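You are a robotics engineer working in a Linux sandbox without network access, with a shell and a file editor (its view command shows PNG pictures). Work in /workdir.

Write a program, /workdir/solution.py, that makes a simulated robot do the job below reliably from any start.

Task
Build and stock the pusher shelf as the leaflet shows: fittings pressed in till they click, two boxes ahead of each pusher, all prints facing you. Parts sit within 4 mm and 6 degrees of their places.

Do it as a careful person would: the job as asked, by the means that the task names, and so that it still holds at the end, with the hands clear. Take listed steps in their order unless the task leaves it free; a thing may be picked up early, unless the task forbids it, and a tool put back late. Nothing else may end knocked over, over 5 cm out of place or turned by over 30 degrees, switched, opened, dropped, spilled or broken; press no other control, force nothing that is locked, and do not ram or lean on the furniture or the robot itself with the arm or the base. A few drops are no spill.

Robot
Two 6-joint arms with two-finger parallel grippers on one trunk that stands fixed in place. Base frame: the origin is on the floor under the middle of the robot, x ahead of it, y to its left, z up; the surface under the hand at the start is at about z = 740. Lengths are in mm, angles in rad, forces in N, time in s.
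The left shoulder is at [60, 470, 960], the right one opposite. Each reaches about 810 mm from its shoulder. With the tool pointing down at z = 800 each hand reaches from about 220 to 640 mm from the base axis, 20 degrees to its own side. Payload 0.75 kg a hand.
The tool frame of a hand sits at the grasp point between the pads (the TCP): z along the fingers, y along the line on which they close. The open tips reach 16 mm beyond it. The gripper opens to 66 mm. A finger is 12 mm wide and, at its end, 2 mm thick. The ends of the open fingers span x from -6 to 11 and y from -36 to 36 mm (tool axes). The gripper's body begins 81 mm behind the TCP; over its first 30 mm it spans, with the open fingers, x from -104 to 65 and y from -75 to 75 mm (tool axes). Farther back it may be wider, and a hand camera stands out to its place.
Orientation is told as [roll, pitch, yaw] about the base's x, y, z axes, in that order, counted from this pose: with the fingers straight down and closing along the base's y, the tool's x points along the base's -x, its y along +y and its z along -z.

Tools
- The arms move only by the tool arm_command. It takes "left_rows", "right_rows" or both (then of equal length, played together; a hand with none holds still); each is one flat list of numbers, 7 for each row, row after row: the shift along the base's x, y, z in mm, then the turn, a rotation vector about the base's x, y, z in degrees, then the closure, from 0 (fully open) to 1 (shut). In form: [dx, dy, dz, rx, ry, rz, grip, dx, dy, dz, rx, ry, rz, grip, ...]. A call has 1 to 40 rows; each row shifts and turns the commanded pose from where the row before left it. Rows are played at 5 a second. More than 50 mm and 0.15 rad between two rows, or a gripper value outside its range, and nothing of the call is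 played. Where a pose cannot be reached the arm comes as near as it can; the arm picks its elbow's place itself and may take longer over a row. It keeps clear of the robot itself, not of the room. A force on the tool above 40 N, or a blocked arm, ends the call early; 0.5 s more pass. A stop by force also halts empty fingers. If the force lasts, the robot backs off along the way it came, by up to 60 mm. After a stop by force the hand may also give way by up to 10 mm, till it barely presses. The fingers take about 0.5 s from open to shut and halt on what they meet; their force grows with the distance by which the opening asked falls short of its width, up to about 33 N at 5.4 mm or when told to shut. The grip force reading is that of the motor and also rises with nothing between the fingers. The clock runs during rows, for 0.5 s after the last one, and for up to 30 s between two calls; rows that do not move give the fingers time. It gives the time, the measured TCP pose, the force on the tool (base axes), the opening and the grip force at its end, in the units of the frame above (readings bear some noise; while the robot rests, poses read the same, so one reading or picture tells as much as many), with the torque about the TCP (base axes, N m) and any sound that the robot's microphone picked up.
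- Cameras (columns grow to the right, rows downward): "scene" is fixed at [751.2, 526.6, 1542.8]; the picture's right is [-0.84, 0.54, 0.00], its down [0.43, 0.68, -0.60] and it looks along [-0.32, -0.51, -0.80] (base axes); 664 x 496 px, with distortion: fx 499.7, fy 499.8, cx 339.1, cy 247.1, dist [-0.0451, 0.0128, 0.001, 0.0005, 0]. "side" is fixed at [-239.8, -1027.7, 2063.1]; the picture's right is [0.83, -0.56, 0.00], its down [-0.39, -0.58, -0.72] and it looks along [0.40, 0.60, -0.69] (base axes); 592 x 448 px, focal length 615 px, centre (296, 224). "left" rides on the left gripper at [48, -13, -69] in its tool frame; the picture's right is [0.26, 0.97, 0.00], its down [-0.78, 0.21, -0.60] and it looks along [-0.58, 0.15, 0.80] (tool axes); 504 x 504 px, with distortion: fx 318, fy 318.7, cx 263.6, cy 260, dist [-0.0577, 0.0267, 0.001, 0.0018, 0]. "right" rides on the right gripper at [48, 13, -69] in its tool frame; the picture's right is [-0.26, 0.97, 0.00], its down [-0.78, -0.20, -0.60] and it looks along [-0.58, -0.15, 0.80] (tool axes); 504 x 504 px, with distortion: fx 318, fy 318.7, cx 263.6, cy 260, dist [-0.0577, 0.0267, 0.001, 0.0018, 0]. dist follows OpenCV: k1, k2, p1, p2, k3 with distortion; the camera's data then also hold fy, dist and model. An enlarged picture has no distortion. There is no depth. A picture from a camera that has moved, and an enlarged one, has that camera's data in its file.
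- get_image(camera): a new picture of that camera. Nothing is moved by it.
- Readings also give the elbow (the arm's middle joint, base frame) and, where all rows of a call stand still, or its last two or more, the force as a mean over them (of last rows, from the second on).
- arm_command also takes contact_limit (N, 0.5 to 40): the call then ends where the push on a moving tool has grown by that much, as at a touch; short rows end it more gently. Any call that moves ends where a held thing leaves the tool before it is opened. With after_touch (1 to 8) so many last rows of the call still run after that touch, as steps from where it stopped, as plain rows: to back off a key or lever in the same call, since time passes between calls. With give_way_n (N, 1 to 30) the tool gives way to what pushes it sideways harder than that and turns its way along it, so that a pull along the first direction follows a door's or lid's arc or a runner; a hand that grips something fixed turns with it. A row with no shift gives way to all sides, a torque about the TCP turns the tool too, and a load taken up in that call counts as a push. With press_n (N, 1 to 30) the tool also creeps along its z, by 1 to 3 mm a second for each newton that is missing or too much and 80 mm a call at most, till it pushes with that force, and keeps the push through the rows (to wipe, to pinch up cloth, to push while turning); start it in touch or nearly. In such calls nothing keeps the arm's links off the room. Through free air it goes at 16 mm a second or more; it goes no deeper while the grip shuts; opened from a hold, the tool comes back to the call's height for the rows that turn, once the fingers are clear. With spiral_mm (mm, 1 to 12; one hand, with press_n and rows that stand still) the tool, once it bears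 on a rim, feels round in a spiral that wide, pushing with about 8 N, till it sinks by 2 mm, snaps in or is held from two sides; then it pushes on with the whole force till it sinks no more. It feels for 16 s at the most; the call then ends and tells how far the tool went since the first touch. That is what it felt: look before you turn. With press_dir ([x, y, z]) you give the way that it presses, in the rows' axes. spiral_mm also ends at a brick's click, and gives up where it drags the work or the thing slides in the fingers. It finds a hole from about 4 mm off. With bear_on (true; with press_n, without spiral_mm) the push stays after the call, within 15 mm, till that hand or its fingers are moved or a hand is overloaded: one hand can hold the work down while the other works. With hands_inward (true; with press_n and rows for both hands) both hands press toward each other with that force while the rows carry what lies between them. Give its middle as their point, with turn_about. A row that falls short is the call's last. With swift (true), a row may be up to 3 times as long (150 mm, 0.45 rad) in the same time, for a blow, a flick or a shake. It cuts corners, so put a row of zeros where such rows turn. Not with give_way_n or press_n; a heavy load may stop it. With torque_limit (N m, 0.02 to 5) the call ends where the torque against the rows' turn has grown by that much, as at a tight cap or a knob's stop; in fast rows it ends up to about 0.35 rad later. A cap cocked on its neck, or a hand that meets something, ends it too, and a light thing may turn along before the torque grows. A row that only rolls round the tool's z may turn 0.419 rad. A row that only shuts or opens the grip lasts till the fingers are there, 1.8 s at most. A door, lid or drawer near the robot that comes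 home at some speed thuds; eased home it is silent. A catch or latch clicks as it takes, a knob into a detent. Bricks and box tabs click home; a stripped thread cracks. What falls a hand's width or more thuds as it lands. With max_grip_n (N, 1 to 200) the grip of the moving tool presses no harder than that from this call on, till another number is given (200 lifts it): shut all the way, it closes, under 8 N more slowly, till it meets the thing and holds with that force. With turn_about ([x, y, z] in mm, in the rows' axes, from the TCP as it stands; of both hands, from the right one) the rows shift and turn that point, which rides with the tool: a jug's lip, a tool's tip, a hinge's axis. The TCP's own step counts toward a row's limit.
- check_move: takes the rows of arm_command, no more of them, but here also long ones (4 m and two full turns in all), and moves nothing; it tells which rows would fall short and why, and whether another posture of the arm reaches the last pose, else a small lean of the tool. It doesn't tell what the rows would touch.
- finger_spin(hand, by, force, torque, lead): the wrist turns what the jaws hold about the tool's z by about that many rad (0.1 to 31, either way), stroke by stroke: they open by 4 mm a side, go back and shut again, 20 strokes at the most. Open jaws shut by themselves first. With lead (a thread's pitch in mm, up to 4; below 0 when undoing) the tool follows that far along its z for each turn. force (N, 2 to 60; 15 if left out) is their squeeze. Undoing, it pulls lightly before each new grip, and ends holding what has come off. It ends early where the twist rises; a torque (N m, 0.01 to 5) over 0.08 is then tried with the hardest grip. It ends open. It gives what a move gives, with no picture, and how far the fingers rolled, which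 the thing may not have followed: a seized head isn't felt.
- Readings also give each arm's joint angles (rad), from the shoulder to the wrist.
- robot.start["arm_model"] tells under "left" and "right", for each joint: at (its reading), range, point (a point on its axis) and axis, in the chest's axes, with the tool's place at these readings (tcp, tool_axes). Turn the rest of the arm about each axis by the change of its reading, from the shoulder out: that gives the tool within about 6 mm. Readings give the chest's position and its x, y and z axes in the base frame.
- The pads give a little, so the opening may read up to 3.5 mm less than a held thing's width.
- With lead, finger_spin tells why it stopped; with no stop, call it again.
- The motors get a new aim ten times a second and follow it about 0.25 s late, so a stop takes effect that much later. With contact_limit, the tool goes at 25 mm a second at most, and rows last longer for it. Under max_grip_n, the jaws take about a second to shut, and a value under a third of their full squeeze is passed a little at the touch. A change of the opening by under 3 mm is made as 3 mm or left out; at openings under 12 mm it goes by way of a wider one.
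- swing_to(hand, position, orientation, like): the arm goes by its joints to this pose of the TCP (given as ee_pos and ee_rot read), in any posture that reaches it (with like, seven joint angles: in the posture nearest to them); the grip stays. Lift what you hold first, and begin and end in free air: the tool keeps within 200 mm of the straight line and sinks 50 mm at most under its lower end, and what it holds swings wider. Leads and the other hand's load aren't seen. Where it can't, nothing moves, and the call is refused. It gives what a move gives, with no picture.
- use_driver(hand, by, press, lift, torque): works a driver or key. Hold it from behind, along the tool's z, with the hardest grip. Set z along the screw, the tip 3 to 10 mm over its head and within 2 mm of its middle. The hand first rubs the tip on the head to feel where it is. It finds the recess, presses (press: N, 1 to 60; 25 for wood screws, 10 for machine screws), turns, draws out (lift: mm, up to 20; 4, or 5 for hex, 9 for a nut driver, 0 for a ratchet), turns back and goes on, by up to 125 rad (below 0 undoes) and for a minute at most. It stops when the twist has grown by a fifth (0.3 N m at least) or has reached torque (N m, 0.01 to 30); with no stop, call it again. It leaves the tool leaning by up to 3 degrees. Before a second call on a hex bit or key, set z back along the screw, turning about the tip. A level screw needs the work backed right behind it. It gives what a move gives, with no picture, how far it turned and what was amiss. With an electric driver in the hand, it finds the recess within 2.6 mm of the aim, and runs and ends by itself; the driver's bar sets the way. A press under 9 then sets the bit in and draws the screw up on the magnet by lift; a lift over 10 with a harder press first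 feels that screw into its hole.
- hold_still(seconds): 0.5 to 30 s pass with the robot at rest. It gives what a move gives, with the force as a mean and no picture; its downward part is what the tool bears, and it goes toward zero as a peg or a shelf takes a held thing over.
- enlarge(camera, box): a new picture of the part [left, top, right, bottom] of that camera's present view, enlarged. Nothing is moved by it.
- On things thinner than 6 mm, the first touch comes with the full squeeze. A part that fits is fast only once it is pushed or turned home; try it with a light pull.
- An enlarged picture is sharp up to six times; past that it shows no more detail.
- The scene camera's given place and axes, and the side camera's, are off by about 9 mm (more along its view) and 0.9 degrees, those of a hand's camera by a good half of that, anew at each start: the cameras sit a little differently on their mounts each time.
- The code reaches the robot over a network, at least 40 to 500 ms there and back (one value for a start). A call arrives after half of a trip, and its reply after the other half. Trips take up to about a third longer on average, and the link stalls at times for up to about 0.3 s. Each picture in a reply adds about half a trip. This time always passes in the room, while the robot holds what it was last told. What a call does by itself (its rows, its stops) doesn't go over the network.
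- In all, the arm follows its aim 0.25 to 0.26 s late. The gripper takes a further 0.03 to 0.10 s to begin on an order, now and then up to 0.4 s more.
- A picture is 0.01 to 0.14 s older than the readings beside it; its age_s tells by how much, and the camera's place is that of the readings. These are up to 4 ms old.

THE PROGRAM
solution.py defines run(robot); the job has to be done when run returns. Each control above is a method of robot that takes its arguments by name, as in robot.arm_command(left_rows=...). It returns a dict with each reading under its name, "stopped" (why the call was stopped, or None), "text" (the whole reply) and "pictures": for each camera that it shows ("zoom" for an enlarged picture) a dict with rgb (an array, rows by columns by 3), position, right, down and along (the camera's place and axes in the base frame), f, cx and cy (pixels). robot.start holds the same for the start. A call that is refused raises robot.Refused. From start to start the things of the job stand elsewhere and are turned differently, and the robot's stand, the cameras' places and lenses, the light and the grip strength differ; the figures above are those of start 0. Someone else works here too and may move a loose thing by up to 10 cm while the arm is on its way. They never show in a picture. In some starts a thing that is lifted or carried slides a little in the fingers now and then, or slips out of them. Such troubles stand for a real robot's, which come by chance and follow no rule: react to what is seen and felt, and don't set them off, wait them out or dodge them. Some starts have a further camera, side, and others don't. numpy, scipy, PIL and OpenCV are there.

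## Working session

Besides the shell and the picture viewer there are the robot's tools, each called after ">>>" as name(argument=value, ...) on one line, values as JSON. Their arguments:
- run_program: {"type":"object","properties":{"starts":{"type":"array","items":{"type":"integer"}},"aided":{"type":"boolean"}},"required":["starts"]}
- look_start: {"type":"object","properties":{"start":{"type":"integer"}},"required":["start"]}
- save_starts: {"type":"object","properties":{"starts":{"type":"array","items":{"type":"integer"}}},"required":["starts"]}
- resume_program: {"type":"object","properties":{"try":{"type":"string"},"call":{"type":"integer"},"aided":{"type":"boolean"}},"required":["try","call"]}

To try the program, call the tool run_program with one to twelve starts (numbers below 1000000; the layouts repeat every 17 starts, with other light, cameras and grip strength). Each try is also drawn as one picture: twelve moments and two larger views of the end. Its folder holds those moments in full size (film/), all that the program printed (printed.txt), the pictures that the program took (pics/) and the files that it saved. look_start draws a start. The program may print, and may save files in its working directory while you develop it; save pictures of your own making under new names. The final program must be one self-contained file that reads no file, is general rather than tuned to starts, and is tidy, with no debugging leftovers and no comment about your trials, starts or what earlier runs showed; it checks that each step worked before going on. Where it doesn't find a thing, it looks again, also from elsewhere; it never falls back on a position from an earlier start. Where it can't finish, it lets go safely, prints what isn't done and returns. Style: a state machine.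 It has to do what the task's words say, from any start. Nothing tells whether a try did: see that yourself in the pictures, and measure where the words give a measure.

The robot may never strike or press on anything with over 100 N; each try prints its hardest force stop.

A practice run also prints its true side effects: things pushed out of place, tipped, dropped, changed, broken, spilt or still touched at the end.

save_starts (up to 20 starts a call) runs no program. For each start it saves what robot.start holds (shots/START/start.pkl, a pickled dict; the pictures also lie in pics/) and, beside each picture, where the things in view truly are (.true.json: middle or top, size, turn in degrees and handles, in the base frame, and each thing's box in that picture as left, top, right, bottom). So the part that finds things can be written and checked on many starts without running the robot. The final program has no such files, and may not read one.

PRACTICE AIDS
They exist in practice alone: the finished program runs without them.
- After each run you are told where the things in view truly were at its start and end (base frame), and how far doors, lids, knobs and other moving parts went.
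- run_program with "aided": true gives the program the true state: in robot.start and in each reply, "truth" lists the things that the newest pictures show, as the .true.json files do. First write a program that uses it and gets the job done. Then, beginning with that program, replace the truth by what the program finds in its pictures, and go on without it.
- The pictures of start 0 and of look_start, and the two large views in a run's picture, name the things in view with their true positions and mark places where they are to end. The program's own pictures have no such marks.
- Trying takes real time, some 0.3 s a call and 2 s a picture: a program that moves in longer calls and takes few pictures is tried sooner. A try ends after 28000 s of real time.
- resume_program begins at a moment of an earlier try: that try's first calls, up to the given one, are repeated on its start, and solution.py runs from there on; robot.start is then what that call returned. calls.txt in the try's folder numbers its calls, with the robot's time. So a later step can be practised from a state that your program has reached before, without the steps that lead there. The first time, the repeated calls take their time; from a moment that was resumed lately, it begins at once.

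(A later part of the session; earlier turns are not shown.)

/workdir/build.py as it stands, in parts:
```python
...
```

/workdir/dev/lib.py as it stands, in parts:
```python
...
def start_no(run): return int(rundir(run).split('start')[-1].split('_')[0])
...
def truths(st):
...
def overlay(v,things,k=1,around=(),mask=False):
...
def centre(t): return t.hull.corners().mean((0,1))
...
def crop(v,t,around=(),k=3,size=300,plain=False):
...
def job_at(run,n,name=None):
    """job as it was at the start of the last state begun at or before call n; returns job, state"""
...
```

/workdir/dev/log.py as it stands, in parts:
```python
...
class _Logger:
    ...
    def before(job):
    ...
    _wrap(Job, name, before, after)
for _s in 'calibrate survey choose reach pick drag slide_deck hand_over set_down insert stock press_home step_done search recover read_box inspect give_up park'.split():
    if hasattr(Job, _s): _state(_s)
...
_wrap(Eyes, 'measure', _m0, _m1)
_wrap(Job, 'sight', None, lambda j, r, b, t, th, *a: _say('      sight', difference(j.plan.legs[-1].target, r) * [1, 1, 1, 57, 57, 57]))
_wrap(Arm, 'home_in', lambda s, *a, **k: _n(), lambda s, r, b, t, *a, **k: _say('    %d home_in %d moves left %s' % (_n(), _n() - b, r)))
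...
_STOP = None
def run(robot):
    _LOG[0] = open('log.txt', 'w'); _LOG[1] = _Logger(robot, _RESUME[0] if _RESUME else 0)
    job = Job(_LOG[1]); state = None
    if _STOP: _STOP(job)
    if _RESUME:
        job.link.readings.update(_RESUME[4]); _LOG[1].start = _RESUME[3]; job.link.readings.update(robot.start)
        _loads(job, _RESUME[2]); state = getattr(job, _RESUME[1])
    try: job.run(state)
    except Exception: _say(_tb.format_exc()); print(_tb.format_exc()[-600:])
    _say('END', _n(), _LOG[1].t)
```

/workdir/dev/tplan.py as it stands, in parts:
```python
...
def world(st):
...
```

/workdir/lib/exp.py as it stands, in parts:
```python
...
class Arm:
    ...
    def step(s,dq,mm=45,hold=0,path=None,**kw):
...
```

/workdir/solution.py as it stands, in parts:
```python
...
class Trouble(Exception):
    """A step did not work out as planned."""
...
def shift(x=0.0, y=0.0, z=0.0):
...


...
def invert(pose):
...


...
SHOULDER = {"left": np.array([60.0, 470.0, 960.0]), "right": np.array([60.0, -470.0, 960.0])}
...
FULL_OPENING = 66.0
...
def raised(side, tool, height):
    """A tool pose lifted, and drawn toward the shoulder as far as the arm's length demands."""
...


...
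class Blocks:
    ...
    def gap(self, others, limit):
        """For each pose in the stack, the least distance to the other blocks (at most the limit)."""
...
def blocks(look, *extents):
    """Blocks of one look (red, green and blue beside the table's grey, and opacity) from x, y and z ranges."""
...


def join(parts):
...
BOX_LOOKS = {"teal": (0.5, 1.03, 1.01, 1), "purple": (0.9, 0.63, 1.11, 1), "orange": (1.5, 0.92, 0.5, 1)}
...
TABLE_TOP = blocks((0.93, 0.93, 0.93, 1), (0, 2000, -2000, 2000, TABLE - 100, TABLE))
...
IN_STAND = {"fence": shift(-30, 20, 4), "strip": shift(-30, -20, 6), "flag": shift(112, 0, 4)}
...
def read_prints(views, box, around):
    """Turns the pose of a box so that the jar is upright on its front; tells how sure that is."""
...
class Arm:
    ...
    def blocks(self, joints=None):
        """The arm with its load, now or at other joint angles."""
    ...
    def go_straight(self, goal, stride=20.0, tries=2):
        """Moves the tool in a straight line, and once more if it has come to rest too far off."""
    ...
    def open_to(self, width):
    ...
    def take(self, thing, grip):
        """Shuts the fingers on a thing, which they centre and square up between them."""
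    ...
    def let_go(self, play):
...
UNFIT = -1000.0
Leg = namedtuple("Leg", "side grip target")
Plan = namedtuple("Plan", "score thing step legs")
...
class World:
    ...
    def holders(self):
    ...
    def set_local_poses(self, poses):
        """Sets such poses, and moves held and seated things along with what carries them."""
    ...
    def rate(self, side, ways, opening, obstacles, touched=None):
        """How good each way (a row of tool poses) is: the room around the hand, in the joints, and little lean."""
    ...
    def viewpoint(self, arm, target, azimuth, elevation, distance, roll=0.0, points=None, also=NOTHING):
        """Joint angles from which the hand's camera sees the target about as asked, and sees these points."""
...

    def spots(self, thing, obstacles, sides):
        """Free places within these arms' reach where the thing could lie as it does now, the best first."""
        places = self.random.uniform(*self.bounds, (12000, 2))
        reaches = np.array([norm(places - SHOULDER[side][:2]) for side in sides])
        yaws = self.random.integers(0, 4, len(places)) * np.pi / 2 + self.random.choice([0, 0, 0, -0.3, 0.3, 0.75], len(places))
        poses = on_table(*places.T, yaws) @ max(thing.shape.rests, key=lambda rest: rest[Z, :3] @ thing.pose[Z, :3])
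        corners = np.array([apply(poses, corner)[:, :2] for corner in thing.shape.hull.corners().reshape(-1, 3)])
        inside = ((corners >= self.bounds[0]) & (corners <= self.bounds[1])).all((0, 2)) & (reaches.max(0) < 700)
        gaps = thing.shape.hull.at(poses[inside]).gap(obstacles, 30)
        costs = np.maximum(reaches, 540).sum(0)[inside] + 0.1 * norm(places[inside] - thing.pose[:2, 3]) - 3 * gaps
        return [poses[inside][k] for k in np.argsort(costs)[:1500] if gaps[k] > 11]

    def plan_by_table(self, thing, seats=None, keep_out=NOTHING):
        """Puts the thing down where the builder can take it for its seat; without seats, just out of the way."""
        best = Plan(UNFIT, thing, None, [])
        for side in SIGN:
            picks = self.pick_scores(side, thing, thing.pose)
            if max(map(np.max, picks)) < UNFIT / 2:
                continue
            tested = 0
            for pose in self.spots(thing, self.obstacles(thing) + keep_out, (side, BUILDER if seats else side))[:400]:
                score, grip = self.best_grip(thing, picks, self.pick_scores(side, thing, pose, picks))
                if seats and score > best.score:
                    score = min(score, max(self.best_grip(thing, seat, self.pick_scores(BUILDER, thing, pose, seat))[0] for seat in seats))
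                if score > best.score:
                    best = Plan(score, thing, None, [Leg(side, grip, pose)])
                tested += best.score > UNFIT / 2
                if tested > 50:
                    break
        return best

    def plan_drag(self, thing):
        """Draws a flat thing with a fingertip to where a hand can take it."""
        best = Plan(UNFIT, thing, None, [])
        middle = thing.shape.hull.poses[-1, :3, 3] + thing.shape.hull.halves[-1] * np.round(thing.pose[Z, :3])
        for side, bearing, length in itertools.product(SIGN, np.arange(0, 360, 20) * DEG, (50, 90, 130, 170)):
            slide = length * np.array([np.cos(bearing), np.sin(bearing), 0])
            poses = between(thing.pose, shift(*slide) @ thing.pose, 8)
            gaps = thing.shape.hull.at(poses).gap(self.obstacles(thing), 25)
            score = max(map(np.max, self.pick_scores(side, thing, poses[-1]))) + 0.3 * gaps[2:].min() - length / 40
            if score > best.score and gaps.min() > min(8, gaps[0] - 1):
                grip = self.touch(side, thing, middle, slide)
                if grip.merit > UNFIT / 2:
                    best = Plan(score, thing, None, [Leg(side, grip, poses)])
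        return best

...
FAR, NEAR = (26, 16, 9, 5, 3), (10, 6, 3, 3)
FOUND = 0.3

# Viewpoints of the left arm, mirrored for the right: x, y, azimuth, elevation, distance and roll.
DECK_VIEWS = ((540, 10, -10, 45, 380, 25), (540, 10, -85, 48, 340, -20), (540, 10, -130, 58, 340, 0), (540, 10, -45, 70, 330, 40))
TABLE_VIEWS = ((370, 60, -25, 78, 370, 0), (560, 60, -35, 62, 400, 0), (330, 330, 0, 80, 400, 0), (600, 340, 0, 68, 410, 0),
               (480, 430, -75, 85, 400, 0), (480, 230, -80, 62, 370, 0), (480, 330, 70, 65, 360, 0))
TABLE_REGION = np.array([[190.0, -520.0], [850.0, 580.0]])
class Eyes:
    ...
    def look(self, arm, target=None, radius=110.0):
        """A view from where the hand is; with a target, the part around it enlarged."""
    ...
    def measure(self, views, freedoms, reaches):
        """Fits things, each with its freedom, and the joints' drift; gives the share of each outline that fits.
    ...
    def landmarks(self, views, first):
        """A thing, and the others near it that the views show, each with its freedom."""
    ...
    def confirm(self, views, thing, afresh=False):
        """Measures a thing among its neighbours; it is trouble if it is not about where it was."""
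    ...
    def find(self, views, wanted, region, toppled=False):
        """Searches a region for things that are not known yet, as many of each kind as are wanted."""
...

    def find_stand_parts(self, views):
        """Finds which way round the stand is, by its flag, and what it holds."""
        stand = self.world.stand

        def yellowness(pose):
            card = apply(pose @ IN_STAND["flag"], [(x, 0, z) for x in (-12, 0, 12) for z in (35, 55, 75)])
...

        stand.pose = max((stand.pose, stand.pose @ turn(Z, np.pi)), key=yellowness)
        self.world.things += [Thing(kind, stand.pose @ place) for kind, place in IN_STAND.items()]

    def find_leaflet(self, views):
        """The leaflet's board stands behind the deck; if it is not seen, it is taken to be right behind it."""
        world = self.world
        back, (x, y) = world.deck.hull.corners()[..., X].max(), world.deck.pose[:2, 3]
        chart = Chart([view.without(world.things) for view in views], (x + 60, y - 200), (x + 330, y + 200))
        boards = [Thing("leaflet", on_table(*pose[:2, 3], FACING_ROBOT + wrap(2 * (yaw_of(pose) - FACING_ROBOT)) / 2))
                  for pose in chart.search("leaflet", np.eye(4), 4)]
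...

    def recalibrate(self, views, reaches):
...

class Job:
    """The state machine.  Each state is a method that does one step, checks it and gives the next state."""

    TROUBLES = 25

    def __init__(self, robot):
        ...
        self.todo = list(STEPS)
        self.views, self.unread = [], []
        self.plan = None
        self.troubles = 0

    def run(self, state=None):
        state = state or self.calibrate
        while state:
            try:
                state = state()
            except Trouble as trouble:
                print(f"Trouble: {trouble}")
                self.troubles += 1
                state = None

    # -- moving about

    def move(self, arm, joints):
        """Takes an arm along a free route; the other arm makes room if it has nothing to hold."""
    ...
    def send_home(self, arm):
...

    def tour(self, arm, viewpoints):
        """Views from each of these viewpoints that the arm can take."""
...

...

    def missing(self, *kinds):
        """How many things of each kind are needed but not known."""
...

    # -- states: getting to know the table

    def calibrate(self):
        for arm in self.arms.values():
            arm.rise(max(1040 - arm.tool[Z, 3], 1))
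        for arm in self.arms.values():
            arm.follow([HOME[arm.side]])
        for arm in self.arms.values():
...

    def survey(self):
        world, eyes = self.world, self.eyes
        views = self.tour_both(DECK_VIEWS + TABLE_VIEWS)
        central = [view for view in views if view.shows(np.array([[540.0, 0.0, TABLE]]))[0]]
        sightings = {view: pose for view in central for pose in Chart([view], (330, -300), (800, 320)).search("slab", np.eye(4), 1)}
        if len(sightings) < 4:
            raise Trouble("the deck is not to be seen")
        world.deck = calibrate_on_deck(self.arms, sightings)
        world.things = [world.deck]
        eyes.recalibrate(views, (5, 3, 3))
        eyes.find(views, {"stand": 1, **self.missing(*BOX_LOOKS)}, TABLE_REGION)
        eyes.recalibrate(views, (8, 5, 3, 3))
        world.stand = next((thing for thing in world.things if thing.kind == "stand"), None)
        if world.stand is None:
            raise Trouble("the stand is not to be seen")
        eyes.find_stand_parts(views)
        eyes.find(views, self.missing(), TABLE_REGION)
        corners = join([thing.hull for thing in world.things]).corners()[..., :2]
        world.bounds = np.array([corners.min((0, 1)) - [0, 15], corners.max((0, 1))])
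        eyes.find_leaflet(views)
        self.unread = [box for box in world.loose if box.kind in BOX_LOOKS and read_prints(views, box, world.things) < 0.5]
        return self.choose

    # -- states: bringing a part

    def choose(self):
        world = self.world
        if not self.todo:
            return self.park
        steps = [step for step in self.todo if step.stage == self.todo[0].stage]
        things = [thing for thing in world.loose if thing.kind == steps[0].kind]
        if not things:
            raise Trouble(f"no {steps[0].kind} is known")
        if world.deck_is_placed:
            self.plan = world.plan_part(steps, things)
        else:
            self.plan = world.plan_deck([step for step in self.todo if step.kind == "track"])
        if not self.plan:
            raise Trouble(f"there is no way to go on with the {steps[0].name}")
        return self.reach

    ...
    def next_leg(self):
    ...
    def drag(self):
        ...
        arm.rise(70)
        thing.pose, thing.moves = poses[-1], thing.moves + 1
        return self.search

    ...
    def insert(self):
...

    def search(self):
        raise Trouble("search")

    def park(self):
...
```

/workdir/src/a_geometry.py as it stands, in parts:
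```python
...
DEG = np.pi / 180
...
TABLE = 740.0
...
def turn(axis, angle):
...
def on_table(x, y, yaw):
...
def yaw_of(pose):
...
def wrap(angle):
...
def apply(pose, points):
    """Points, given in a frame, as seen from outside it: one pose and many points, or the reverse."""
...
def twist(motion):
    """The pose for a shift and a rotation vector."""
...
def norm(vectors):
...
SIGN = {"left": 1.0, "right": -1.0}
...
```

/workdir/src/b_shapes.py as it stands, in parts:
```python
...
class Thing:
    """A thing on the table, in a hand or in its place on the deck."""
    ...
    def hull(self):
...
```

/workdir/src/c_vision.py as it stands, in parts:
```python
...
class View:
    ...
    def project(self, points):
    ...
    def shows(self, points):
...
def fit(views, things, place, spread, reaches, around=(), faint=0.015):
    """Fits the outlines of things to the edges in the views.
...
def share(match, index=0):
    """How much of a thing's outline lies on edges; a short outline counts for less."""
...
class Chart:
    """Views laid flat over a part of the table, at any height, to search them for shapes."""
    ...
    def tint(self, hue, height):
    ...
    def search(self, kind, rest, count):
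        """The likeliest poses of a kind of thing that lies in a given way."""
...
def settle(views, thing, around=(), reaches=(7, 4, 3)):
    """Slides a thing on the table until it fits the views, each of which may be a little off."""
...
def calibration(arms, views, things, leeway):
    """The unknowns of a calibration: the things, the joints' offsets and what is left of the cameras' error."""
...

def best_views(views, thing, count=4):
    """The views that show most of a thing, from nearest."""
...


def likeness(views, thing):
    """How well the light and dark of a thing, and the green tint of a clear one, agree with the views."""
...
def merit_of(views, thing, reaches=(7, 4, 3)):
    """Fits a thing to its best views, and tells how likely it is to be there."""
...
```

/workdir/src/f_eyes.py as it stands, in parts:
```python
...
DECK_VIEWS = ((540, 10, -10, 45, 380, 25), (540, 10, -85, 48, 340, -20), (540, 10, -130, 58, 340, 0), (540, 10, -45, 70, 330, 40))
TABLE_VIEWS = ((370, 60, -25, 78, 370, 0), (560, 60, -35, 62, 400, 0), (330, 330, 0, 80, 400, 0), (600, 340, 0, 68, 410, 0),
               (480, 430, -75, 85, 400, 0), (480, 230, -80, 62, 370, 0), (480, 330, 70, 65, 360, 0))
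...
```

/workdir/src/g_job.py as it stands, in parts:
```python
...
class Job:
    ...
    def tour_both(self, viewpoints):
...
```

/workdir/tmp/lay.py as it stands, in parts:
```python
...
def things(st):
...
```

```bash
cd /workdir && sed -i "s/lambda j, r, b, t, th, \*a: _say/lambda j, r, b, t, th, *a, **k: _say/" dev/log.py && cut -c1-260 runs/041_start0/log.txt | head -90
```

```text
[0 t=0] calibrate 
[14 t=21] survey 
     deck [497.  -26.1 748. ] -90 
     purple [615.1 359.1 781. ] 84 
     teal [368.3 176.1 781. ] -174 
     teal [ 457.8 -208.3  781. ] -36 
     orange [ 295.3 -344.8  781. ] -168 
     stand [313.7 -76.7 747.5] -85 
     orange [339.8 314.1 781. ] 103 
     purple [ 394.1 -318.2  781. ] 158 
     fence [330.8 -44.9 771.5] -85 
     strip [290.9 -48.7 764. ] -85 
     flag [ 324.4 -188.2  778.5] -85 
     divider [425.  272.6 745.7] -18 
     divider [538.4 291.6 753.5] -86 
     divider [625.6  56.  745.7] 177 
     divider [567.6 186.5 745.7] -49 
     track [ 557.2 -255.2  755.8] -96 
     track [ 604.9 -178.7  755.8] 96 
     track [ 493.5 -351.9  755.8] -155 
     leaflet [ 799.8 -123.3  868.8] -97 
     offsets [array([ 0.2, -0.1, -0.5, -0.7, -0.4,  0. ]), array([-0.7, -0. , -0.3,  0.9,  0. , -3.1])] cpu 38
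[62 t=104] choose 
[62 t=104] reach track None score 28 at [ 604.9 -178.7  755.8] legs [('right', 30, 8)]
      try 81 [-1.8 -0.3  0. ]      try 79 [-13.7  -1.8   0. ]      try 60 [-4.  -0.7  0. ]    65 measure tr79 de77 te86 d=[ 0.6  0.5  0.   0.   0.  -0.1] drift [-1  1  0  3  0  1] 0.0s
    67 measure tr77 de71 te82 d=[-0.8  0.1  0.   0.   0.  -0.2] drift [0 2 1 4 3 0] 0.1s
    67 home_in 0 moves left [-1.  -1.1 -1.3]
    69 home_in 1 moves left [-0.  -0.6 -0.8]
[69 t=147] pick 
    70 take width 28.8 tip [ 586.6 -180.4  743.9]
[71 t=151] set_down 
      try 67 [ 2.  -0.2  0. ]      try 53 [ 4.   1.2 -0.9]      try 54 [ 0.4 -1.1 -4.3]    73 measure tr66 or47 pu80 tr54 d=[-0.7 -0.4 -0.   0.1  0.2  0.1] drift [ 0  0  1 -1  2 -1] hand [-0.3 -0.   0.8 -0.  -0.7 -0.5] 0.1s
    76 home_in 1 moves left [-1.   0.7 -0.7]
    78 home_in 1 moves left [-0.2 -0.4 -0.1]
      try 72 [-1.5 -0.2  0. ]      try 71 [10.   3.2  0. ]      try 52 [-0.6  0.   0. ]    81 measure tr72 or53 pu82 tr65 d=[ 0.4  0.1  0.   0.   0.  -0. ] drift [0 2 1 1 0 0] 0.0s
[81 t=169] choose 
[81 t=169] reach teal None score 35 at [ 454.9 -208.1  781. ] legs [('right', 28, 0)]
      try 64 [3.9 0.2 0. ]      try 36 [ 2.9 -3.2  0. ]      try 40 [ 1.5 -4.  -1. ]    84 measure te64 de47 tr52 tr58 d=[-0.8  0.1 -0.   0.   0.  -0.1] drift [-1 -1  0  4  1  0] 0.0s
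    87 measure te64 de64 tr60 tr68 d=[ 0.1  0.3 -0.   0.   0.  -0.2] drift [ 0 -1  0  3  1  0] 0.0s
    89 home_in 2 moves left [0.4 0.6 0.7]
    93 home_in 3 moves left [-0.6 -0.1  1.9]
[93 t=185] pick 
    94 take width 26.2 tip [ 458.5 -206.9  804.7]
[95 t=188] set_down 
      try 72 [0.6 0.6 0.4]      try 57 [0.3 0.8 1.7]      try 45 [ 1.9 -1.3  3.4]    97 measure te72 st15 pu76 tr23 tr45 d=[-0.5  0.3 -0.1  0.2  0.2 -0.1] drift [-1  0  0  3  1 -1] hand [ 0.1 -0.4 -1.3  0.8 -0.2  0.1] 0.1s
    100 home_in 2 moves left [ 2.1 -0.1  2.4]
    102 home_in 1 moves left [-0.8 -0.1  0. ]
      try 80 [ 0.9 -0.3  0. ]      try 51 [-1.7  1.   0. ]      try 37 [ 8.7 -1.  -2.6]    105 measure te78 st67 pu72 tr47 tr43 d=[-1.   0.1  0.   0.   0.  -0.1] drift [ 0 -2  0  4  3 -2] 0.0s
[105 t=205] choose 
[105 t=205] reach deck None score 16 at [495.3 -24.  748. ] legs [('right', 41, 0)]
      try 83 [ 1.7 -2.1  0. ]      try 64 [ 5.1 -2.2  0. ]      try 84 [-10.3  -2.6   0. ]    108 measure de84 st52 fe73 d=[ 0.7 -0.3  0.   0.   0.  -0. ] drift [ 0  2  1 -3 -3  0] 0.1s
    111 measure de85 st54 fe57 d=[-0.7  0.5  0.   0.   0.   0.1] drift [-1  2  1 -1 -2 -1] 0.1s
    111 home_in 0 moves left [ 0.3  0.  -1.1]
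    113 home_in 1 moves left [ 0.1  0.4 -0.3]
[113 t=216] slide_deck 
    116 measure de83 d=[-0.  -0.3  0.   0.   0.   0.3] drift [ 0  2  1  0 -2  0] 0.1s
    118 measure de82 d=[0.5 0.6 0.  0.  0.  0.2] drift [ 0  2  1  1 -3  0] 0.1s
    120 measure de84 fe45 d=[ 0.  -0.3  0.   0.   0.   0.3] drift [ 0  2  1 -1 -2  0] 0.1s
    122 measure de83 fe45 d=[-0.2 -0.2  0.   0.   0.   0.1] drift [ 0  2  1 -2 -1  0] 0.1s
    123 ease F [ 0.4 -0.7  4. ] tip [ 450.6 -114.6  752.8]
      try 85 [-0.  -0.5  0. ]      try 65 [ 3.2 -0.6  0. ]      try 58 [-3.3 -1.1  0. ]    126 measure de85 te64 fe58 d=[-0.4  0.2  0.   0.   0.  -0. ] drift [ 1  1  1 -3  0  1] 0.1s
[126 t=232] choose 
[126 t=232] reach track right track score 33 at [ 492.8 -350.   755.8] legs [('right', 30, 0)]
      try 71 [ 0.2 -0.6  0. ]      try 47 [ 0.4 -1.7  0. ]      try 72 [-4.9  9.   0. ]    129 measure tr72 te71 tr57 tr78 d=[-1.3 -0.1  0.   0.   0.  -0.1] drift [-1  1  1  3  7  0] 0.0s
    132 measure tr68 te58 tr38 tr66 d=[ 0.6 -1.4  0.   0.   0.  -0.1] drift [-1  1  2 -2  7  3] 0.1s
    133 home_in 1 moves left [-0.8 -0.3  0.1]
    137 home_in 3 moves left [ 0.8 -0.2 -0.1]
[137 t=249] pick 
    138 take width 28.8 tip [ 498.3 -366.5  743.8]
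[139 t=252] insert 
    143 measure de63 te70 tr50 tr68 d=[-0.7  0.6  0.   0.   0.   0.3] drift [ 3  1  1 -4  0  0] [-1  3  1  0  3  2] hand [ 1.   0.3  0.1 -1.7  0.4 -0.2] 0.3s
      try 69 [ 1.1 -0.3  1.7]      try 50 [1.3 2.  2.1]      try 58 [-4.1 -7.5 -1.1]    143 measure de63 te71 fe30 tr51 tr68 d=[ 0.3 -0.   0.   0.   0.   0.1] drift [ 4  1  1 -5 -1 -1] [-2  3  1  1  2  2] hand [ 1.3  0.4 -0.1 -1.8  0.4 -0.2] 0.2s
Traceback (most recent call last):
  File "solution.py", line 2048, in run
    try: job.run(state)
         ~~~~~~~^^^^^^^
  File "solution.py", line 1616, in run
    state = state()
  File "solution.py", line 2003, in f
    try: r = inner(s, *a, **kw)
             ~~~~~^^^^^^^^^^^^^
  File "solution.py", line 1885, in insert
    self.sight(thing, afresh=True)
    ~~~~~~~~~~^^^^^^^^^^^^^^^^^^^^
  File "solution.py", line 2007, in f
    if after: after(s, r, b, _time.process_time() - t, *a, **kw)
              ~~~~~^^^^^^^^^^^^^^^^^^^^^^^^^^^^^^^^^^^^^^^^^^^^^
TypeError: <lambda>() got an unexpected keyword argument 'afresh'

END 143 259.5
```

View /workdir/runs/041_start0/film.png

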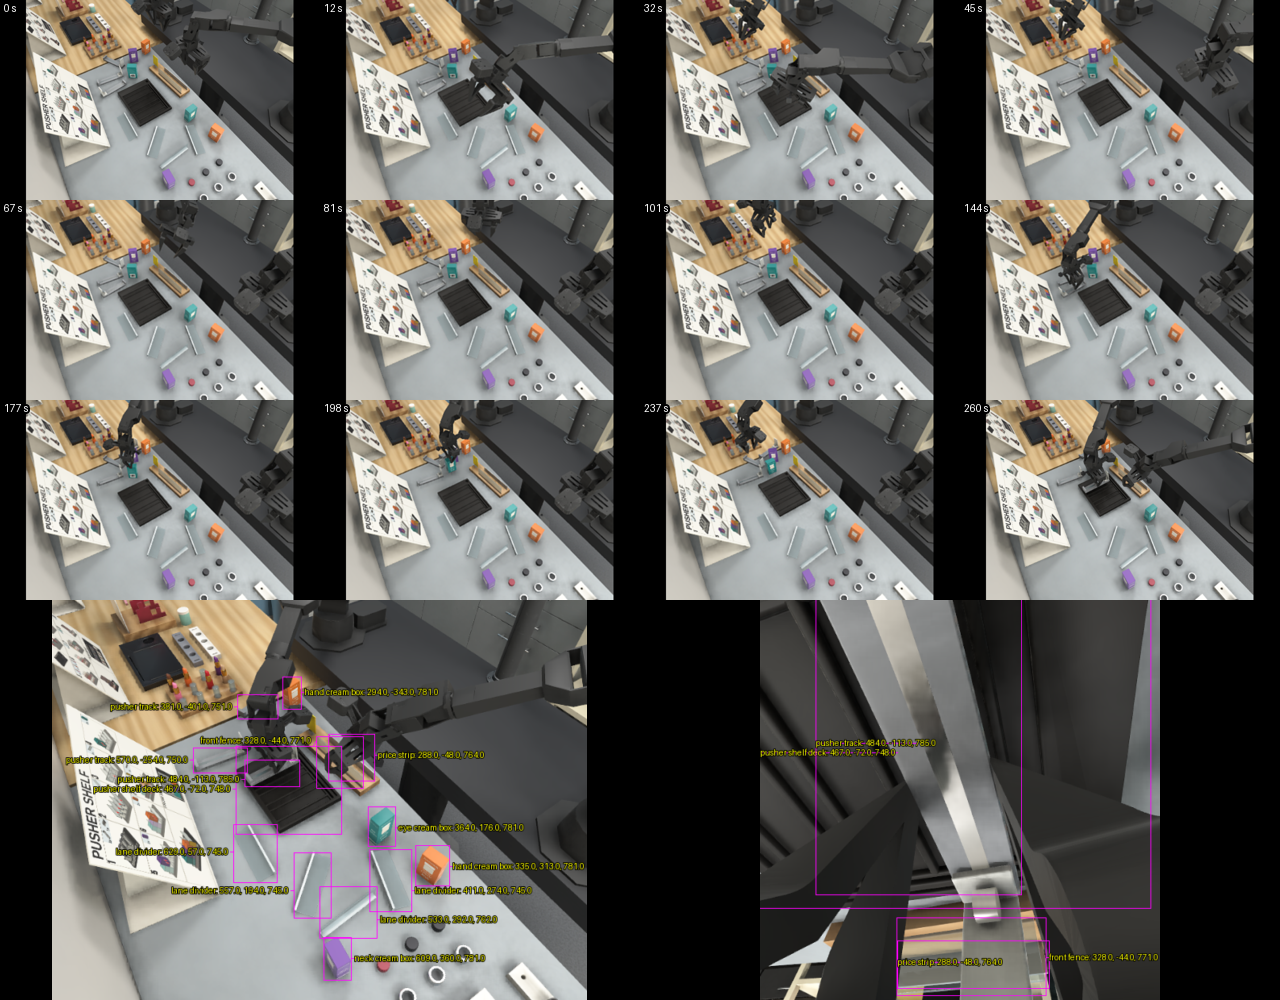

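```bash
cd /workdir && export OMP_NUM_THREADS=1 OPENBLAS_NUM_THREADS=1 && cat > dev/t8.py <<'E'
exec(open('/workdir/dev/lib.py').read())
job,st=job_at('041_start4',14,'survey')
oc=candidates
def candidates(chart,kind,rests,count):
    r=oc(chart,kind,rests,count)
    if kind=='stand':
        for m,t in r: print(round(m,2),t.middle,yaw_of(t.pose)/DEG)
        global CH; CH=chart
    return r
try: st()
except Trouble as e: print(e)
print([(t.kind,t.middle) for t in job.world.things])
V=CH.views
P=on_table(385,-43,-83*DEG);t=Thing('stand',P);print(merit_of(V,t),t.middle)
B=best_views(V,t)
cv2.imwrite('tmp/a.png',np.hstack([crop(v,t,k=2) for v in B]))
print(share(settle(B,t)),likeness(B,t))
cv2.imwrite('tmp/b.png',(CH.tint('wood',9)*255).clip(0,255).astype(np.uint8))
E
python3 dev/t8.py
```

```text
0.19 [452.8  -2.9 747.5] 103.74219504972679
0.15 [445.   23.8 747.5] -75.57690784342898
0.19 [457.5 -32.4 747.5] 103.9426939456383
0.22 [462.2 -51.8 747.5] 104.11769387347209
the stand is not to be seen
[('deck', array([628.2,  -4. , 748. ])), ('orange', array([537. , 363.8, 781. ])), ('purple', array([458.2, 347.5, 781. ])), ('teal', array([343.2, 266.5, 781. ]))]
0.07213209801905847 [383.1 -43.1 747.5]
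0.20988188922895193 0.06703560432632172
```

View /workdir/tmp/a.png

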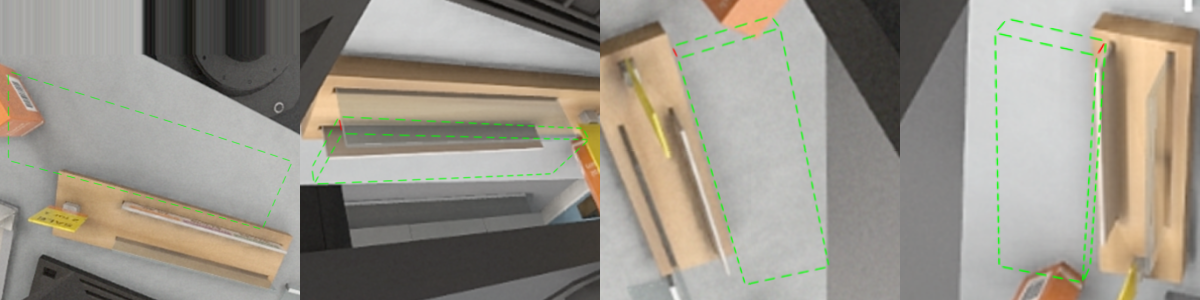

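```bash
cd /workdir && export OMP_NUM_THREADS=1 OPENBLAS_NUM_THREADS=1 && cat > dev/t8.py <<'E'
exec(open('/workdir/dev/lib.py').read())
job,st=job_at('041_start4',14,'survey')
oc=calibrate_on_deck
def calibrate_on_deck(arms,s):
    ims=[]
    for v,p in s.items():
        print(v.side,p[:2,3],round(yaw_of(p)/DEG)); 
    ims=[cv2.resize(overlay(v,[Thing('slab',p)]),(220,220)) for v,p in s.items()]
    ims+=[ims[0]*0]*(-len(ims)%6);cv2.imwrite('tmp/a.png',np.vstack([np.hstack(ims[i:i+6]) for i in range(0,len(ims),6)]))
    d=oc(arms,s);print(d.middle,[a.offsets/DEG for a in arms.values()]);raise SystemExit
st()
E
python3 dev/t8.py; grep offsets runs/040_start4/log.txt
```

```text
left [577.5 -75. ] 83
left [555. -50.] 83
left [530. -20.] -7
left [555. -70.] 83
left [562.5 -72.5] -97
left [555. -60.] 83
left [527.5 -35. ] 83
left [535.  -37.5] 83
right [605. -80.] 93
right [525. -75.] 3
right [557.5   2.5] -90
right [567.5 -85. ] 90
right [567.5 -80. ] 90
right [565. -95.] 90
right [ 505. -125.] 0
right [ 570. -120.] 180
[633.2  -3.8 748. ] [array([-8.1, -0.3, -0. ,  2. , -0.9,  2. ]), array([ -0.7,   8.7, -12.2,   1.2,  -3.9,  -1.7])]
     offsets [array([-1.2, -0.3,  0. ,  1.8, -0.6,  2.3]), array([-1.2,  0.1, -0.8,  3.3, -1.1,  0.9])] cpu 38
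```

View /workdir/tmp/a.png

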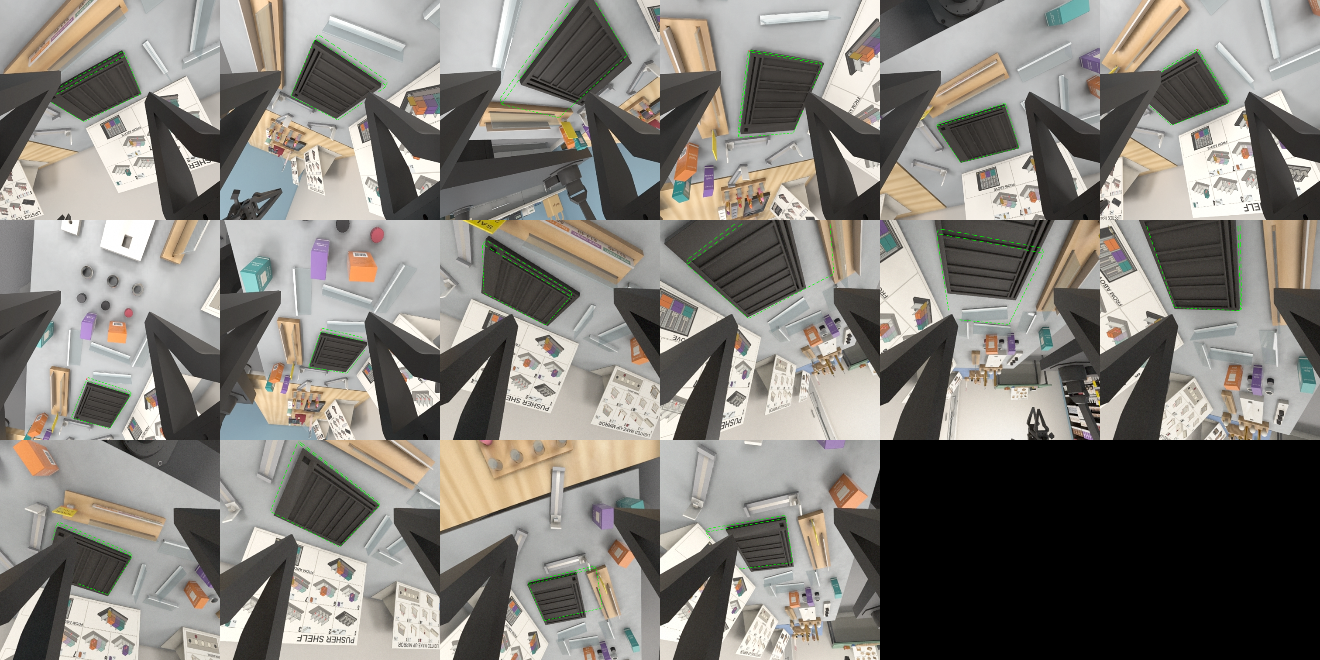

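```bash
cd /workdir && export OMP_NUM_THREADS=1 OPENBLAS_NUM_THREADS=1 && python3 - <<'E'
import re
s=open('src/c_vision.py').read()
old=s[s.index('def calibrate_on_deck'):s.index('def best_views')]
new='''def sight_deck(view):
    """Where the deck seems to be in a view that is not calibrated yet, or None."""
    guesses = [(0.55, None)]
    for pose in Chart([view], (330, -300), (800, 320)).search("slab", np.eye(4), 2):
        for start in (pose, pose @ turn(Z, np.pi / 2)):
            slab = Thing("slab", start)

            def place(values):
                slab.pose = start @ twist(values)

            match = fit([view], [slab], place, [25, 25, 20, 0.05, 0.05, 0.05], (30, 20, 12, 8, 5, 3), faint=0.05)
            if view.shows(slab.hull.corners()[0, 1::2]).sum() > 2:
                guesses.append((share(match), slab.pose))
    return max(guesses, key=lambda guess: guess[0])[1]


def calibrate_on_deck(arms, sightings):
    """Calibrates the joints, given where the deck seems to be in each of several views; gives the deck."""
    views, poses = list(sightings), np.array(list(sightings.values()))
    askew = yaw_of(poses)[:, None] - yaw_of(poses)
    apart = norm(poses[:, None, :2, 3] - poses[:, :2, 3]) + 150 * abs(np.sin(askew))
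    middle = apart.sum(1).argmin()
    slab = Thing("slab", on_table(*poses[middle, :2, 3], yaw_of(poses[middle])))
    corners = slab.shape.hull.corners()[0, 1::2]
    seen = {view: view.project(apply(pose @ turn(Z, np.pi * (np.cos(angle) < 0)), corners))
            for view, pose, angle, off in zip(views, poses, askew[middle], apart[middle]) if off < 130}
    place, spread = calibration(arms, views, [slab], 1.0)

    def errors(values, scale):
        place(values * spread)
        misses = np.array([(view.project(apply(slab.pose, corners)) - pixels).ravel() / 2 for view, pixels in seen.items()])
        return np.concatenate([values, (misses / np.hypot(1, norm(misses) / scale)[:, None]).ravel()])

    values = np.zeros(len(spread))
    for scale in (25, 10, 5):
        values = least_squares(errors, values, args=[scale], max_nfev=6).x
    place(values * spread)
    fit(views, [slab], *calibration(arms, views, [slab], 0.7), (12, 8, 5), faint=0.05)
    decks = [Thing("deck", slab.pose @ turn(Z, flip)) for flip in (0, np.pi)]
    return max(decks, key=lambda deck: share(settle(views, deck, reaches=(3, 3))))


'''
open('src/c_vision.py','w').write(s.replace(old,new))
E
cat > dev/t8.py <<'E'
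exec(open('/workdir/dev/lib.py').read())
for run in sys.argv[1:]:
    job,st=job_at(run,14,'survey');t0=time.time()
    views=job.tour_both(DECK_VIEWS+TABLE_VIEWS)
    central=[v for v in views if v.shows(np.array([[540.0,0.0,TABLE]]))[0]]
    S={v:sight_deck(v) for v in central};n=len(S);S={v:p for v,p in S.items() if p is not None};t1=time.time()
    if len(sys.argv)==2:
        for v,p in S.items(): print(v.side,p[:3,3],round(yaw_of(p)/DEG))
    d=calibrate_on_deck(job.arms,S);T=[t for t in truths(start_no(run)) if 'deck' in t['name']][0]
    print(run,n,[sum(v.side==s for v in S) for s in SIGN],d.pose[:2,3]-T['centre'][:2],round(wrap(yaw_of(d.pose)-T['yaw']*DEG)/DEG,1),*[(a.offsets/DEG).round(1) for a in job.arms.values()],'%.2f'%share(settle(list(S),d,reaches=(3,))),'%.0fs %.0fs'%(t1-t0,time.time()-t1))
E
python3 dev/t8.py 041_start4; (python3 dev/t8.py 040_start{0,1,2,3,4} 041_start0 & python3 dev/t8.py 040_start{5,6,7,8} 041_start{2,6}; wait)
```

```text
left [568.3 -74.8 742. ] 84
left [552.1 -68.3 728. ] 83
left [552.8 -63.7 726.5] 84
left [572.3 -74.8 735.7] -98
left [550.8 -72.1 712.2] 173
right [582.5 -71.9 751.4] 90
right [577.8 -77.4 740. ] -90
right [578.7 -85.5 726.3] 90
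right [570.1 -78.2 721.7] -1
right [ 579.1 -114.5  736.7] 1
041_start4 16 [5, 5] [12.5  8.3] 0.2 [-1.9 -1.   1.   1.8 -1.1  1.4] [-0.2 -2.   0.8  2.6 -1.6  2.9] 0.67 6s 1s
040_start0 16 [7, 6] [ 7.2 -1.9] 0.1 [-0.1  0.2 -1.2 -0.5 -0.1 -0.3] [-1.1 -0.5  0.3  1.  -0.5 -3.5] 0.77 6s 2s
040_start1 16 [4, 4] [13.9 -0.8] 0.5 [-1.7 -2.4  0.4  2.9 -0.3  1.4] [-1.1  0.4 -0.9  0.7 -0.7 -1.7] 0.64 6s 1s
040_start2 16 [7, 7] [1.7 0.8] 0.3 [-1.1 -0.5  0.2  1.3  1.3 -0.8] [-1.  -0.2 -0.3  1.3  1.2  1.3] 0.77 6s 3s
040_start3 16 [2, 7] [16.1 -8.2] -1.8 [ 0.4 -0.4  0.2  0.5 -5.1 -0.4] [-1.5 -0.5  0.3 -0.  -0.8 -1.5] 0.78 6s 1s
040_start4 16 [3, 5] [12.5  9.3] 0.0 [-2.1 -1.1  1.3  1.8 -1.3  1.1] [-0.1 -2.   0.8  2.6 -1.7  3. ] 0.65 6s 1s
041_start0 16 [7, 6] [ 7.3 -1.8] 0.1 [-0.1  0.3 -1.3 -0.5 -0.1 -0.3] [-1.1 -0.5  0.3  1.  -0.5 -3.4] 0.77 6s 2s
040_start5 16 [7, 6] [15.   3.1] -0.1 [-0.4 -0.7 -0.2 -1.2 -1.1  1.4] [ 0.1  0.1 -0.6 -1.3 -2.2 -0.4] 0.66 6s 2s
040_start6 16 [8, 5] [5.3 9.2] 1.0 [-1.1  0.1 -0.3 -1.4  2.3  1.9] [-0.  -0.2 -0.4  1.5 -2.  -4.4] 0.80 6s 2s
040_start7 16 [3, 5] [6.  2.7] -0.8 [-1.1 -1.8  2.2  2.7 -2.1 -0.6] [-0.8 -1.2  1.   2.2 -0.9  0.3] 0.73 6s 1s
040_start8 16 [4, 7] [3.5 3.4] -0.6 [ 0.1 -0.5  0.8 -1.9 -0.1 -3. ] [ 0.  -0.1 -0.4  0.1  0.4 -3.8] 0.79 6s 2s
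041_start2 16 [6, 6] [1.8 0.9] 0.4 [-1.2 -0.5  0.2  1.4  1.4 -0.7] [-0.9 -0.1 -0.4  1.2  1.3  1.3] 0.76 6s 2s
041_start6 16 [6, 6] [13.2 19.6] 2.2 [-2.2 -0.1 -0.  -1.4  2.1  2. ] [ 0.5 -1.5  0.4  1.2 -2.9 -4.8] 0.63 6s 2s
```

```bash
cd /workdir && export OMP_NUM_THREADS=1 OPENBLAS_NUM_THREADS=1 && python3 - <<'E'
def sub(f,a,b,end=None):
    s=open(f).read()
    if end: i=s.index(a);a=s[i:s.index(end,i)]
    assert s.count(a)==1,(f,a[:60],s.count(a));open(f,'w').write(s.replace(a,b))
open('dev/ed.py','w').write('''def sub(f,a,b,end=None):
    import glob
    f=glob.glob('/workdir/src/'+f+'*')[0] if len(f)==1 else f
    s=open(f).read()
    if end: i=s.index(a);a=s[i:s.index(end,i+1)]
    assert s.count(a)==1,(f,a[:60],s.count(a));open(f,'w').write(s.replace(a,b))
''')
exec(open('dev/ed.py').read())
sub('c','''    fit(views, [slab], *calibration(arms, views, [slab], 0.7), (12, 8, 5), faint=0.05)''','''    fit(list(seen), [slab], *calibration(arms, list(seen), [slab], 0.7), (12, 8, 5), faint=0.05)''')
sub('c','''    views, poses = list(sightings), np.array(list(sightings.values()))
    askew''','''    poses = np.array(list(sightings.values()))
    askew''')
sub('c','''            for view, pose, angle, off in zip(views, poses, askew[middle], apart[middle]) if off < 130}
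    place, spread''','''            for view, pose, angle, off in zip(sightings, poses, askew[middle], apart[middle]) if off < 130}
    views = list(seen)
    place, spread''')
sub('c','fit(list(seen), [slab], *calibration(arms, list(seen), [slab], 0.7)','fit(views, [slab], *calibration(arms, views, [slab], 0.7)')
sub('c','''def sight_deck(view):
    """Where the deck seems to be in a view that is not calibrated yet, or None."""
    guesses = [(0.55, None)]
    for pose in Chart''','''def sight_deck(views):
    """Where the deck seems to be in each view that shows it; the views need not be calibrated."""
    sightings = {}
    for view in (view for view in views if view.shows(np.array([[540.0, 0.0, TABLE]]))[0]):
        least = 0.55
        for pose, quarter in itertools.product(Chart([view], (330, -300), (800, 320)).search("slab", np.eye(4), 2), (0, 1)):
            start = pose @ turn(Z, quarter * np.pi / 2)
            slab = Thing("slab", start)

            def place(values):
                slab.pose = start @ twist(values)

            found = share(fit([view], [slab], place, [25, 25, 20, 0.05, 0.05, 0.05], (30, 20, 12, 8, 5, 3), faint=0.05))
            if found > least and view.shows(slab.hull.corners()[0, 1::2]).sum() > 2:
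                least, sightings[view] = found, slab.pose
    return sightings


''',end='def calibrate_on_deck')
sub('f','''# Viewpoints of the left arm, mirrored for the right: x, y, azimuth, elevation, distance and roll.
DECK_VIEWS = ((540, 10, -10, 45, 380, 25), (540, 10, -85, 48, 340, -20), (540, 10, -130, 58, 340, 0), (540, 10, -45, 70, 330, 40))
''','''# Viewpoints of the left arm, mirrored for the right: x, y, azimuth, elevation, distance and roll.
DECK_VIEWS = ((0, 0, -10, 45, 380, 25), (0, 0, -85, 48, 340, -20), (0, 0, -125, 58, 350, 0), (0, 0, -45, 70, 330, 40))
CLOSE_VIEWS = ((0, 0, -30, 80, 360, 0), (0, 0, 15, 58, 340, 0), (0, 0, -85, 58, 340, 0))
''')
sub('f','''    def find_stand_parts''','''    def audit(self, views):
        """Checks the things that the views show: forgets the parts that are gone, and finds deck and stand anew."""
        world = self.world
        for thing in (world.deck, world.stand, *world.loose):
            shown = [view for view in best_views(views, thing) if view.shows(thing.hull.corners()).mean() > 0.7]
            if len(shown) > 1 and self.measure(shown, self.landmarks(shown, thing), NEAR)[thing] < FOUND:
                if thing in (world.deck, world.stand):
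                    self.follow(views, thing)
                else:
                    world.things.remove(thing)

    def follow(self, views, base):
        """Looks for the deck or the stand near its old place; what it carries goes along."""
        world = self.world
        chart = Chart(views, base.pose[:2, 3] - 260, base.pose[:2, 3] + 260)
        merit, found = max(candidates(chart, "slab" if base is world.deck else "stand", [np.eye(4)], 3),
                           key=lambda guess: guess[0], default=(0, None))
        if merit > FOUND:
            motion = found.pose @ turn(Z, np.pi * (found.pose[:2, X] @ base.pose[:2, X] < 0)) @ invert(base.pose)
            riders = [thing for thing in world.loose if thing.hull.gap(base.hull, 1) < 0]
            world.set_local_poses({thing: motion @ thing.pose for thing in (base, *riders)})

    def find_stand_parts''')
sub('f','''        stand.pose = max((stand.pose, stand.pose @ turn(Z, np.pi)), key=yellowness)''','''        stand.pose = max((stand.pose, stand.pose @ turn(Z, np.pi)), key=yellowness)''')
sub('e','''    def spots(self, thing, obstacles, sides):
        """Free places within these arms' reach where the thing could lie as it does now, the best first."""''','''    def spots(self, thing, up, obstacles, sides):
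        """Free places within these arms' reach where the thing could lie with a given side up, the best first."""''')
sub('e','rest[Z, :3] @ thing.pose[Z, :3])','rest[Z, :3] @ up)')
sub('e','self.spots(thing, self.obstacles(thing) + keep_out,','self.spots(thing, thing.pose[Z, :3], self.obstacles(thing) + keep_out,')
sub('e','''    def plan_drag(''','''    def plan_put_down(self, arm):
        """Gets rid of what an arm holds: back into the stand, or onto a free place."""
        thing, grip, _ = arm.load
        obstacles = self.obstacles(thing)
        poses = np.array(self.spots(thing, -grip.pose[:3, Z], obstacles, [arm.side])).reshape(-1, 4, 4)
        if thing.kind in IN_STAND and grip.pose[Z, Z] < -0.6:
            poses = self.stand.pose @ IN_STAND[thing.kind] @ turn(Z, np.array([0, np.pi]))
        scores = self.rate(arm.side, shift(z=np.array([50, 22, 0])) @ (poses @ grip.pose)[:, None], grip.opening, obstacles)
        if scores.max(initial=UNFIT) < UNFIT / 2:
            raise Trouble(f"there is no place to put the {thing.kind} down")
        return Plan(scores.max(), thing, None, [Leg(arm.side, grip, poses[scores.argmax()])])

    def plan_drag(''')
sub('g','''class Job:''','''# How the helper best looks at a part that goes in: azimuth, elevation and distance.
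OUTLOOKS = {"fence": (-65, 28, 300), "strip": (-55, 28, 300), "flag": (-50, 28, 330)}


class Job:''')
sub('g','''        self.views, self.unread = [], []''','''        self.unread = []
        self.plan = self.focus = None
        self.troubles = self.retries = 0

    def run(self, state=None):
        state = state or self.calibrate
        while state:
            try:
                state = state()
            except Trouble as trouble:
                print(f"Trouble: {trouble}")
                self.troubles += 1
                state = self.recover if self.troubles < self.TROUBLES + 4 else self.report

''',end='    # -- moving about')
sub('g','''    def tour(self''','''    def tour(self, viewpoints, centre=(0, 0), sides=SIGN):
        """Views from each of these viewpoints, about a centre, that the free arms can take."""
        views = []
        for arm in (self.arms[side] for side in sides if not self.arms[side].load):
            sign = SIGN[arm.side]
            arm.open_to(FULL_OPENING)
            for x, y, *angles in np.array(viewpoints) * [1, sign, sign, 1, 1, sign]:
                joints = self.world.viewpoint(arm, (centre[X] + x, centre[Y] + y, TABLE), *angles)
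                if joints is not None:
                    self.move(arm, joints)
                    views.append(self.eyes.look(arm))
            self.send_home(arm)
        return views

''',end='    def missing')
sub('g','''    def survey(self):''','''    def survey(self):
        """Calibrates the joints on the deck, and finds everything on the table."""
        world, eyes = self.world, self.eyes
        world.things = []
        views = self.tour(self.varied(TABLE_VIEWS))
        sightings = sight_deck(views)
        if not sightings:
            raise Trouble("the deck is not to be seen")
        closer = self.tour(self.varied(DECK_VIEWS), np.median([pose[:2, 3] for pose in sightings.values()], 0))
        views += closer
        world.deck = calibrate_on_deck(self.arms, {**sightings, **sight_deck(closer)})
        world.things = [world.deck]
        eyes.recalibrate(views, (8, 5, 3, 3))
        eyes.find(views, {"stand": 1, **self.missing(*BOX_LOOKS)}, TABLE_REGION)
        eyes.recalibrate(views, (8, 5, 3, 3))
        world.stand = next((thing for thing in world.things if thing.kind == "stand"), None)
        if world.stand is None or self.missing(*BOX_LOOKS).total() > 1:
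            world.stand = None
            raise Trouble("the stand and the boxes are not all to be seen")
        eyes.find_stand_parts(views)
        eyes.find(views, self.missing(), TABLE_REGION)
        corners = join([thing.hull for thing in world.things]).corners()[..., :2]
        world.bounds = np.array([corners.min((0, 1)) - [0, 15], corners.max((0, 1))])
        eyes.find_leaflet(views)
        self.note_prints(views, world.loose)
        return self.search if self.missing() else self.choose

    def search(self):
        """Looks again: around the place where something went wrong, and then all over the table."""
        world, views, known = self.world, [], list(self.world.things)
        if self.focus is not None:
            views = self.tour(self.varied(CLOSE_VIEWS), self.focus, sorted(SIGN, key=lambda side: norm(SHOULDER[side][:2] - self.focus))[:1])
            self.eyes.audit(views)
            self.eyes.find(views, self.missing(), self.focus + [[-230], [230]], toppled=True)
        if self.missing() or self.focus is None:
            views += self.tour(self.varied(TABLE_VIEWS))
            self.eyes.audit(views)
            self.eyes.find(views, self.missing(), TABLE_REGION, toppled=True)
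        self.note_prints(views, [thing for thing in world.things if thing not in known])
        self.focus = None
        return self.choose

    def read_box(self):
        """Looks squarely at both broad faces of a box whose front is in doubt."""
        box, views = self.plan.thing, []
        arm = self.arms[self.plan.legs[0].side]
        arm.open_to(FULL_OPENING)
        for normal in (box.pose[:3, Y], -box.pose[:3, Y]):
            points = box.middle + 16 * normal + np.outer((-20, 0, 20), box.pose[:3, Z])
            joints = self.world.viewpoint(arm, box.middle, np.arctan2(normal[Y], normal[X]) / DEG + 180, 55, 260, points=points)
            if joints is not None and normal[Z] > -0.5:
                self.move(arm, joints)
                views.append(self.eyes.look(arm))
                self.eyes.confirm(views[-1:], box)
        read_prints(views, box, self.world.things)
        self.unread.remove(box)
        return self.choose

''',end='    # -- states: bringing a part')
sub('g','''    # -- states: getting to know the table''','''    def varied(self, viewpoints):
        """After a trouble, things are looked at from other places than before."""
        return np.array(viewpoints) + self.world.random.normal(0, (25, 25, 15, 5, 15, 10), np.shape(viewpoints)) * (self.troubles > 0)

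    def note_prints(self, views, things):
        self.unread += [box for box in things if box.kind in BOX_LOOKS and read_prints(views, box, self.world.things) < 0.5]

    # -- states: getting to know the table''')
sub('g','''        world = self.world
        if not self.todo:
            return self.park
''','''        world, self.plan, self.retries = self.world, None, 0
        if not self.todo or self.troubles >= self.TROUBLES:
            return self.park
''')
sub('g','''{steps[0].name}")
        return self.reach''','''{steps[0].name}")
        return self.read_box if self.plan.thing in self.unread else self.reach''')
sub('g','''        thing.pose, thing.moves = poses[-1], thing.moves + 1
        return self.search''','''        thing.pose = poses[-1]
        self.forget(thing)
        return self.search''')
sub('g','''    def search(self):
        raise Trouble("search")
''','''    # -- states: after a trouble, and at the end

    def forget(self, thing):
        """Strikes a part whose place is in doubt off the list; the search begins where it was last."""
        self.focus = thing.middle[:2]
        if thing in self.world.loose:
            self.world.things.remove(thing)

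    def recover(self):
        """Draws the hands back; a part that is still held is tried again, and then put down."""
        world = self.world
        for arm in self.arms.values():
            if not arm.holding:
                arm.let_go(10)
        for arm in sorted(self.arms.values(), key=lambda arm: arm.holding):
            near = join([thing.hull for thing in world.things if world.holders.get(thing) is not arm]) + TABLE_TOP
            if arm.blocks().gap(near, 25) < 25:
                arm.go_straight(raised(arm.side, arm.tool, 50) if arm.load else arm.tool @ shift(z=-65), tries=1)
        if world.stand is None:
            return self.calibrate if self.troubles < 4 else self.report
        for thing, arm in world.holders.items():
            self.retries += 1
            if self.retries > 2 or self.troubles >= self.TROUBLES:
                self.plan = world.plan_put_down(arm)
            return self.next_leg()
        if self.plan:
            self.forget(self.plan.thing)
        return self.search if self.troubles < self.TROUBLES else self.park

    def park(self):
        for arm in self.arms.values():
            self.send_home(arm)
        return self.report

    def report(self):
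        print("Not done: " + ", ".join(step.name for step in self.todo) if self.todo else "The shelf is built and stocked.")
        return None


''',end='def run(robot)')
sub('g','''    def calibrate(self):
        for arm in self.arms.values():
''','''    def calibrate(self):
        """Finds each camera's place on its hand."""
        for arm in self.arms.values():
            arm.offsets = arm.usual_offsets = np.zeros(6)
''')
E
sed -i "s/search recover read_box inspect give_up park/search recover read_box inspect report park/" dev/log.py
./build.py dev && python3 -m pyflakes solution.py 2>/dev/null | head; python3 -c "import ast;ast.parse(open('solution.py').read())"; python3 -V
```

```text
Python 3.13.15
```

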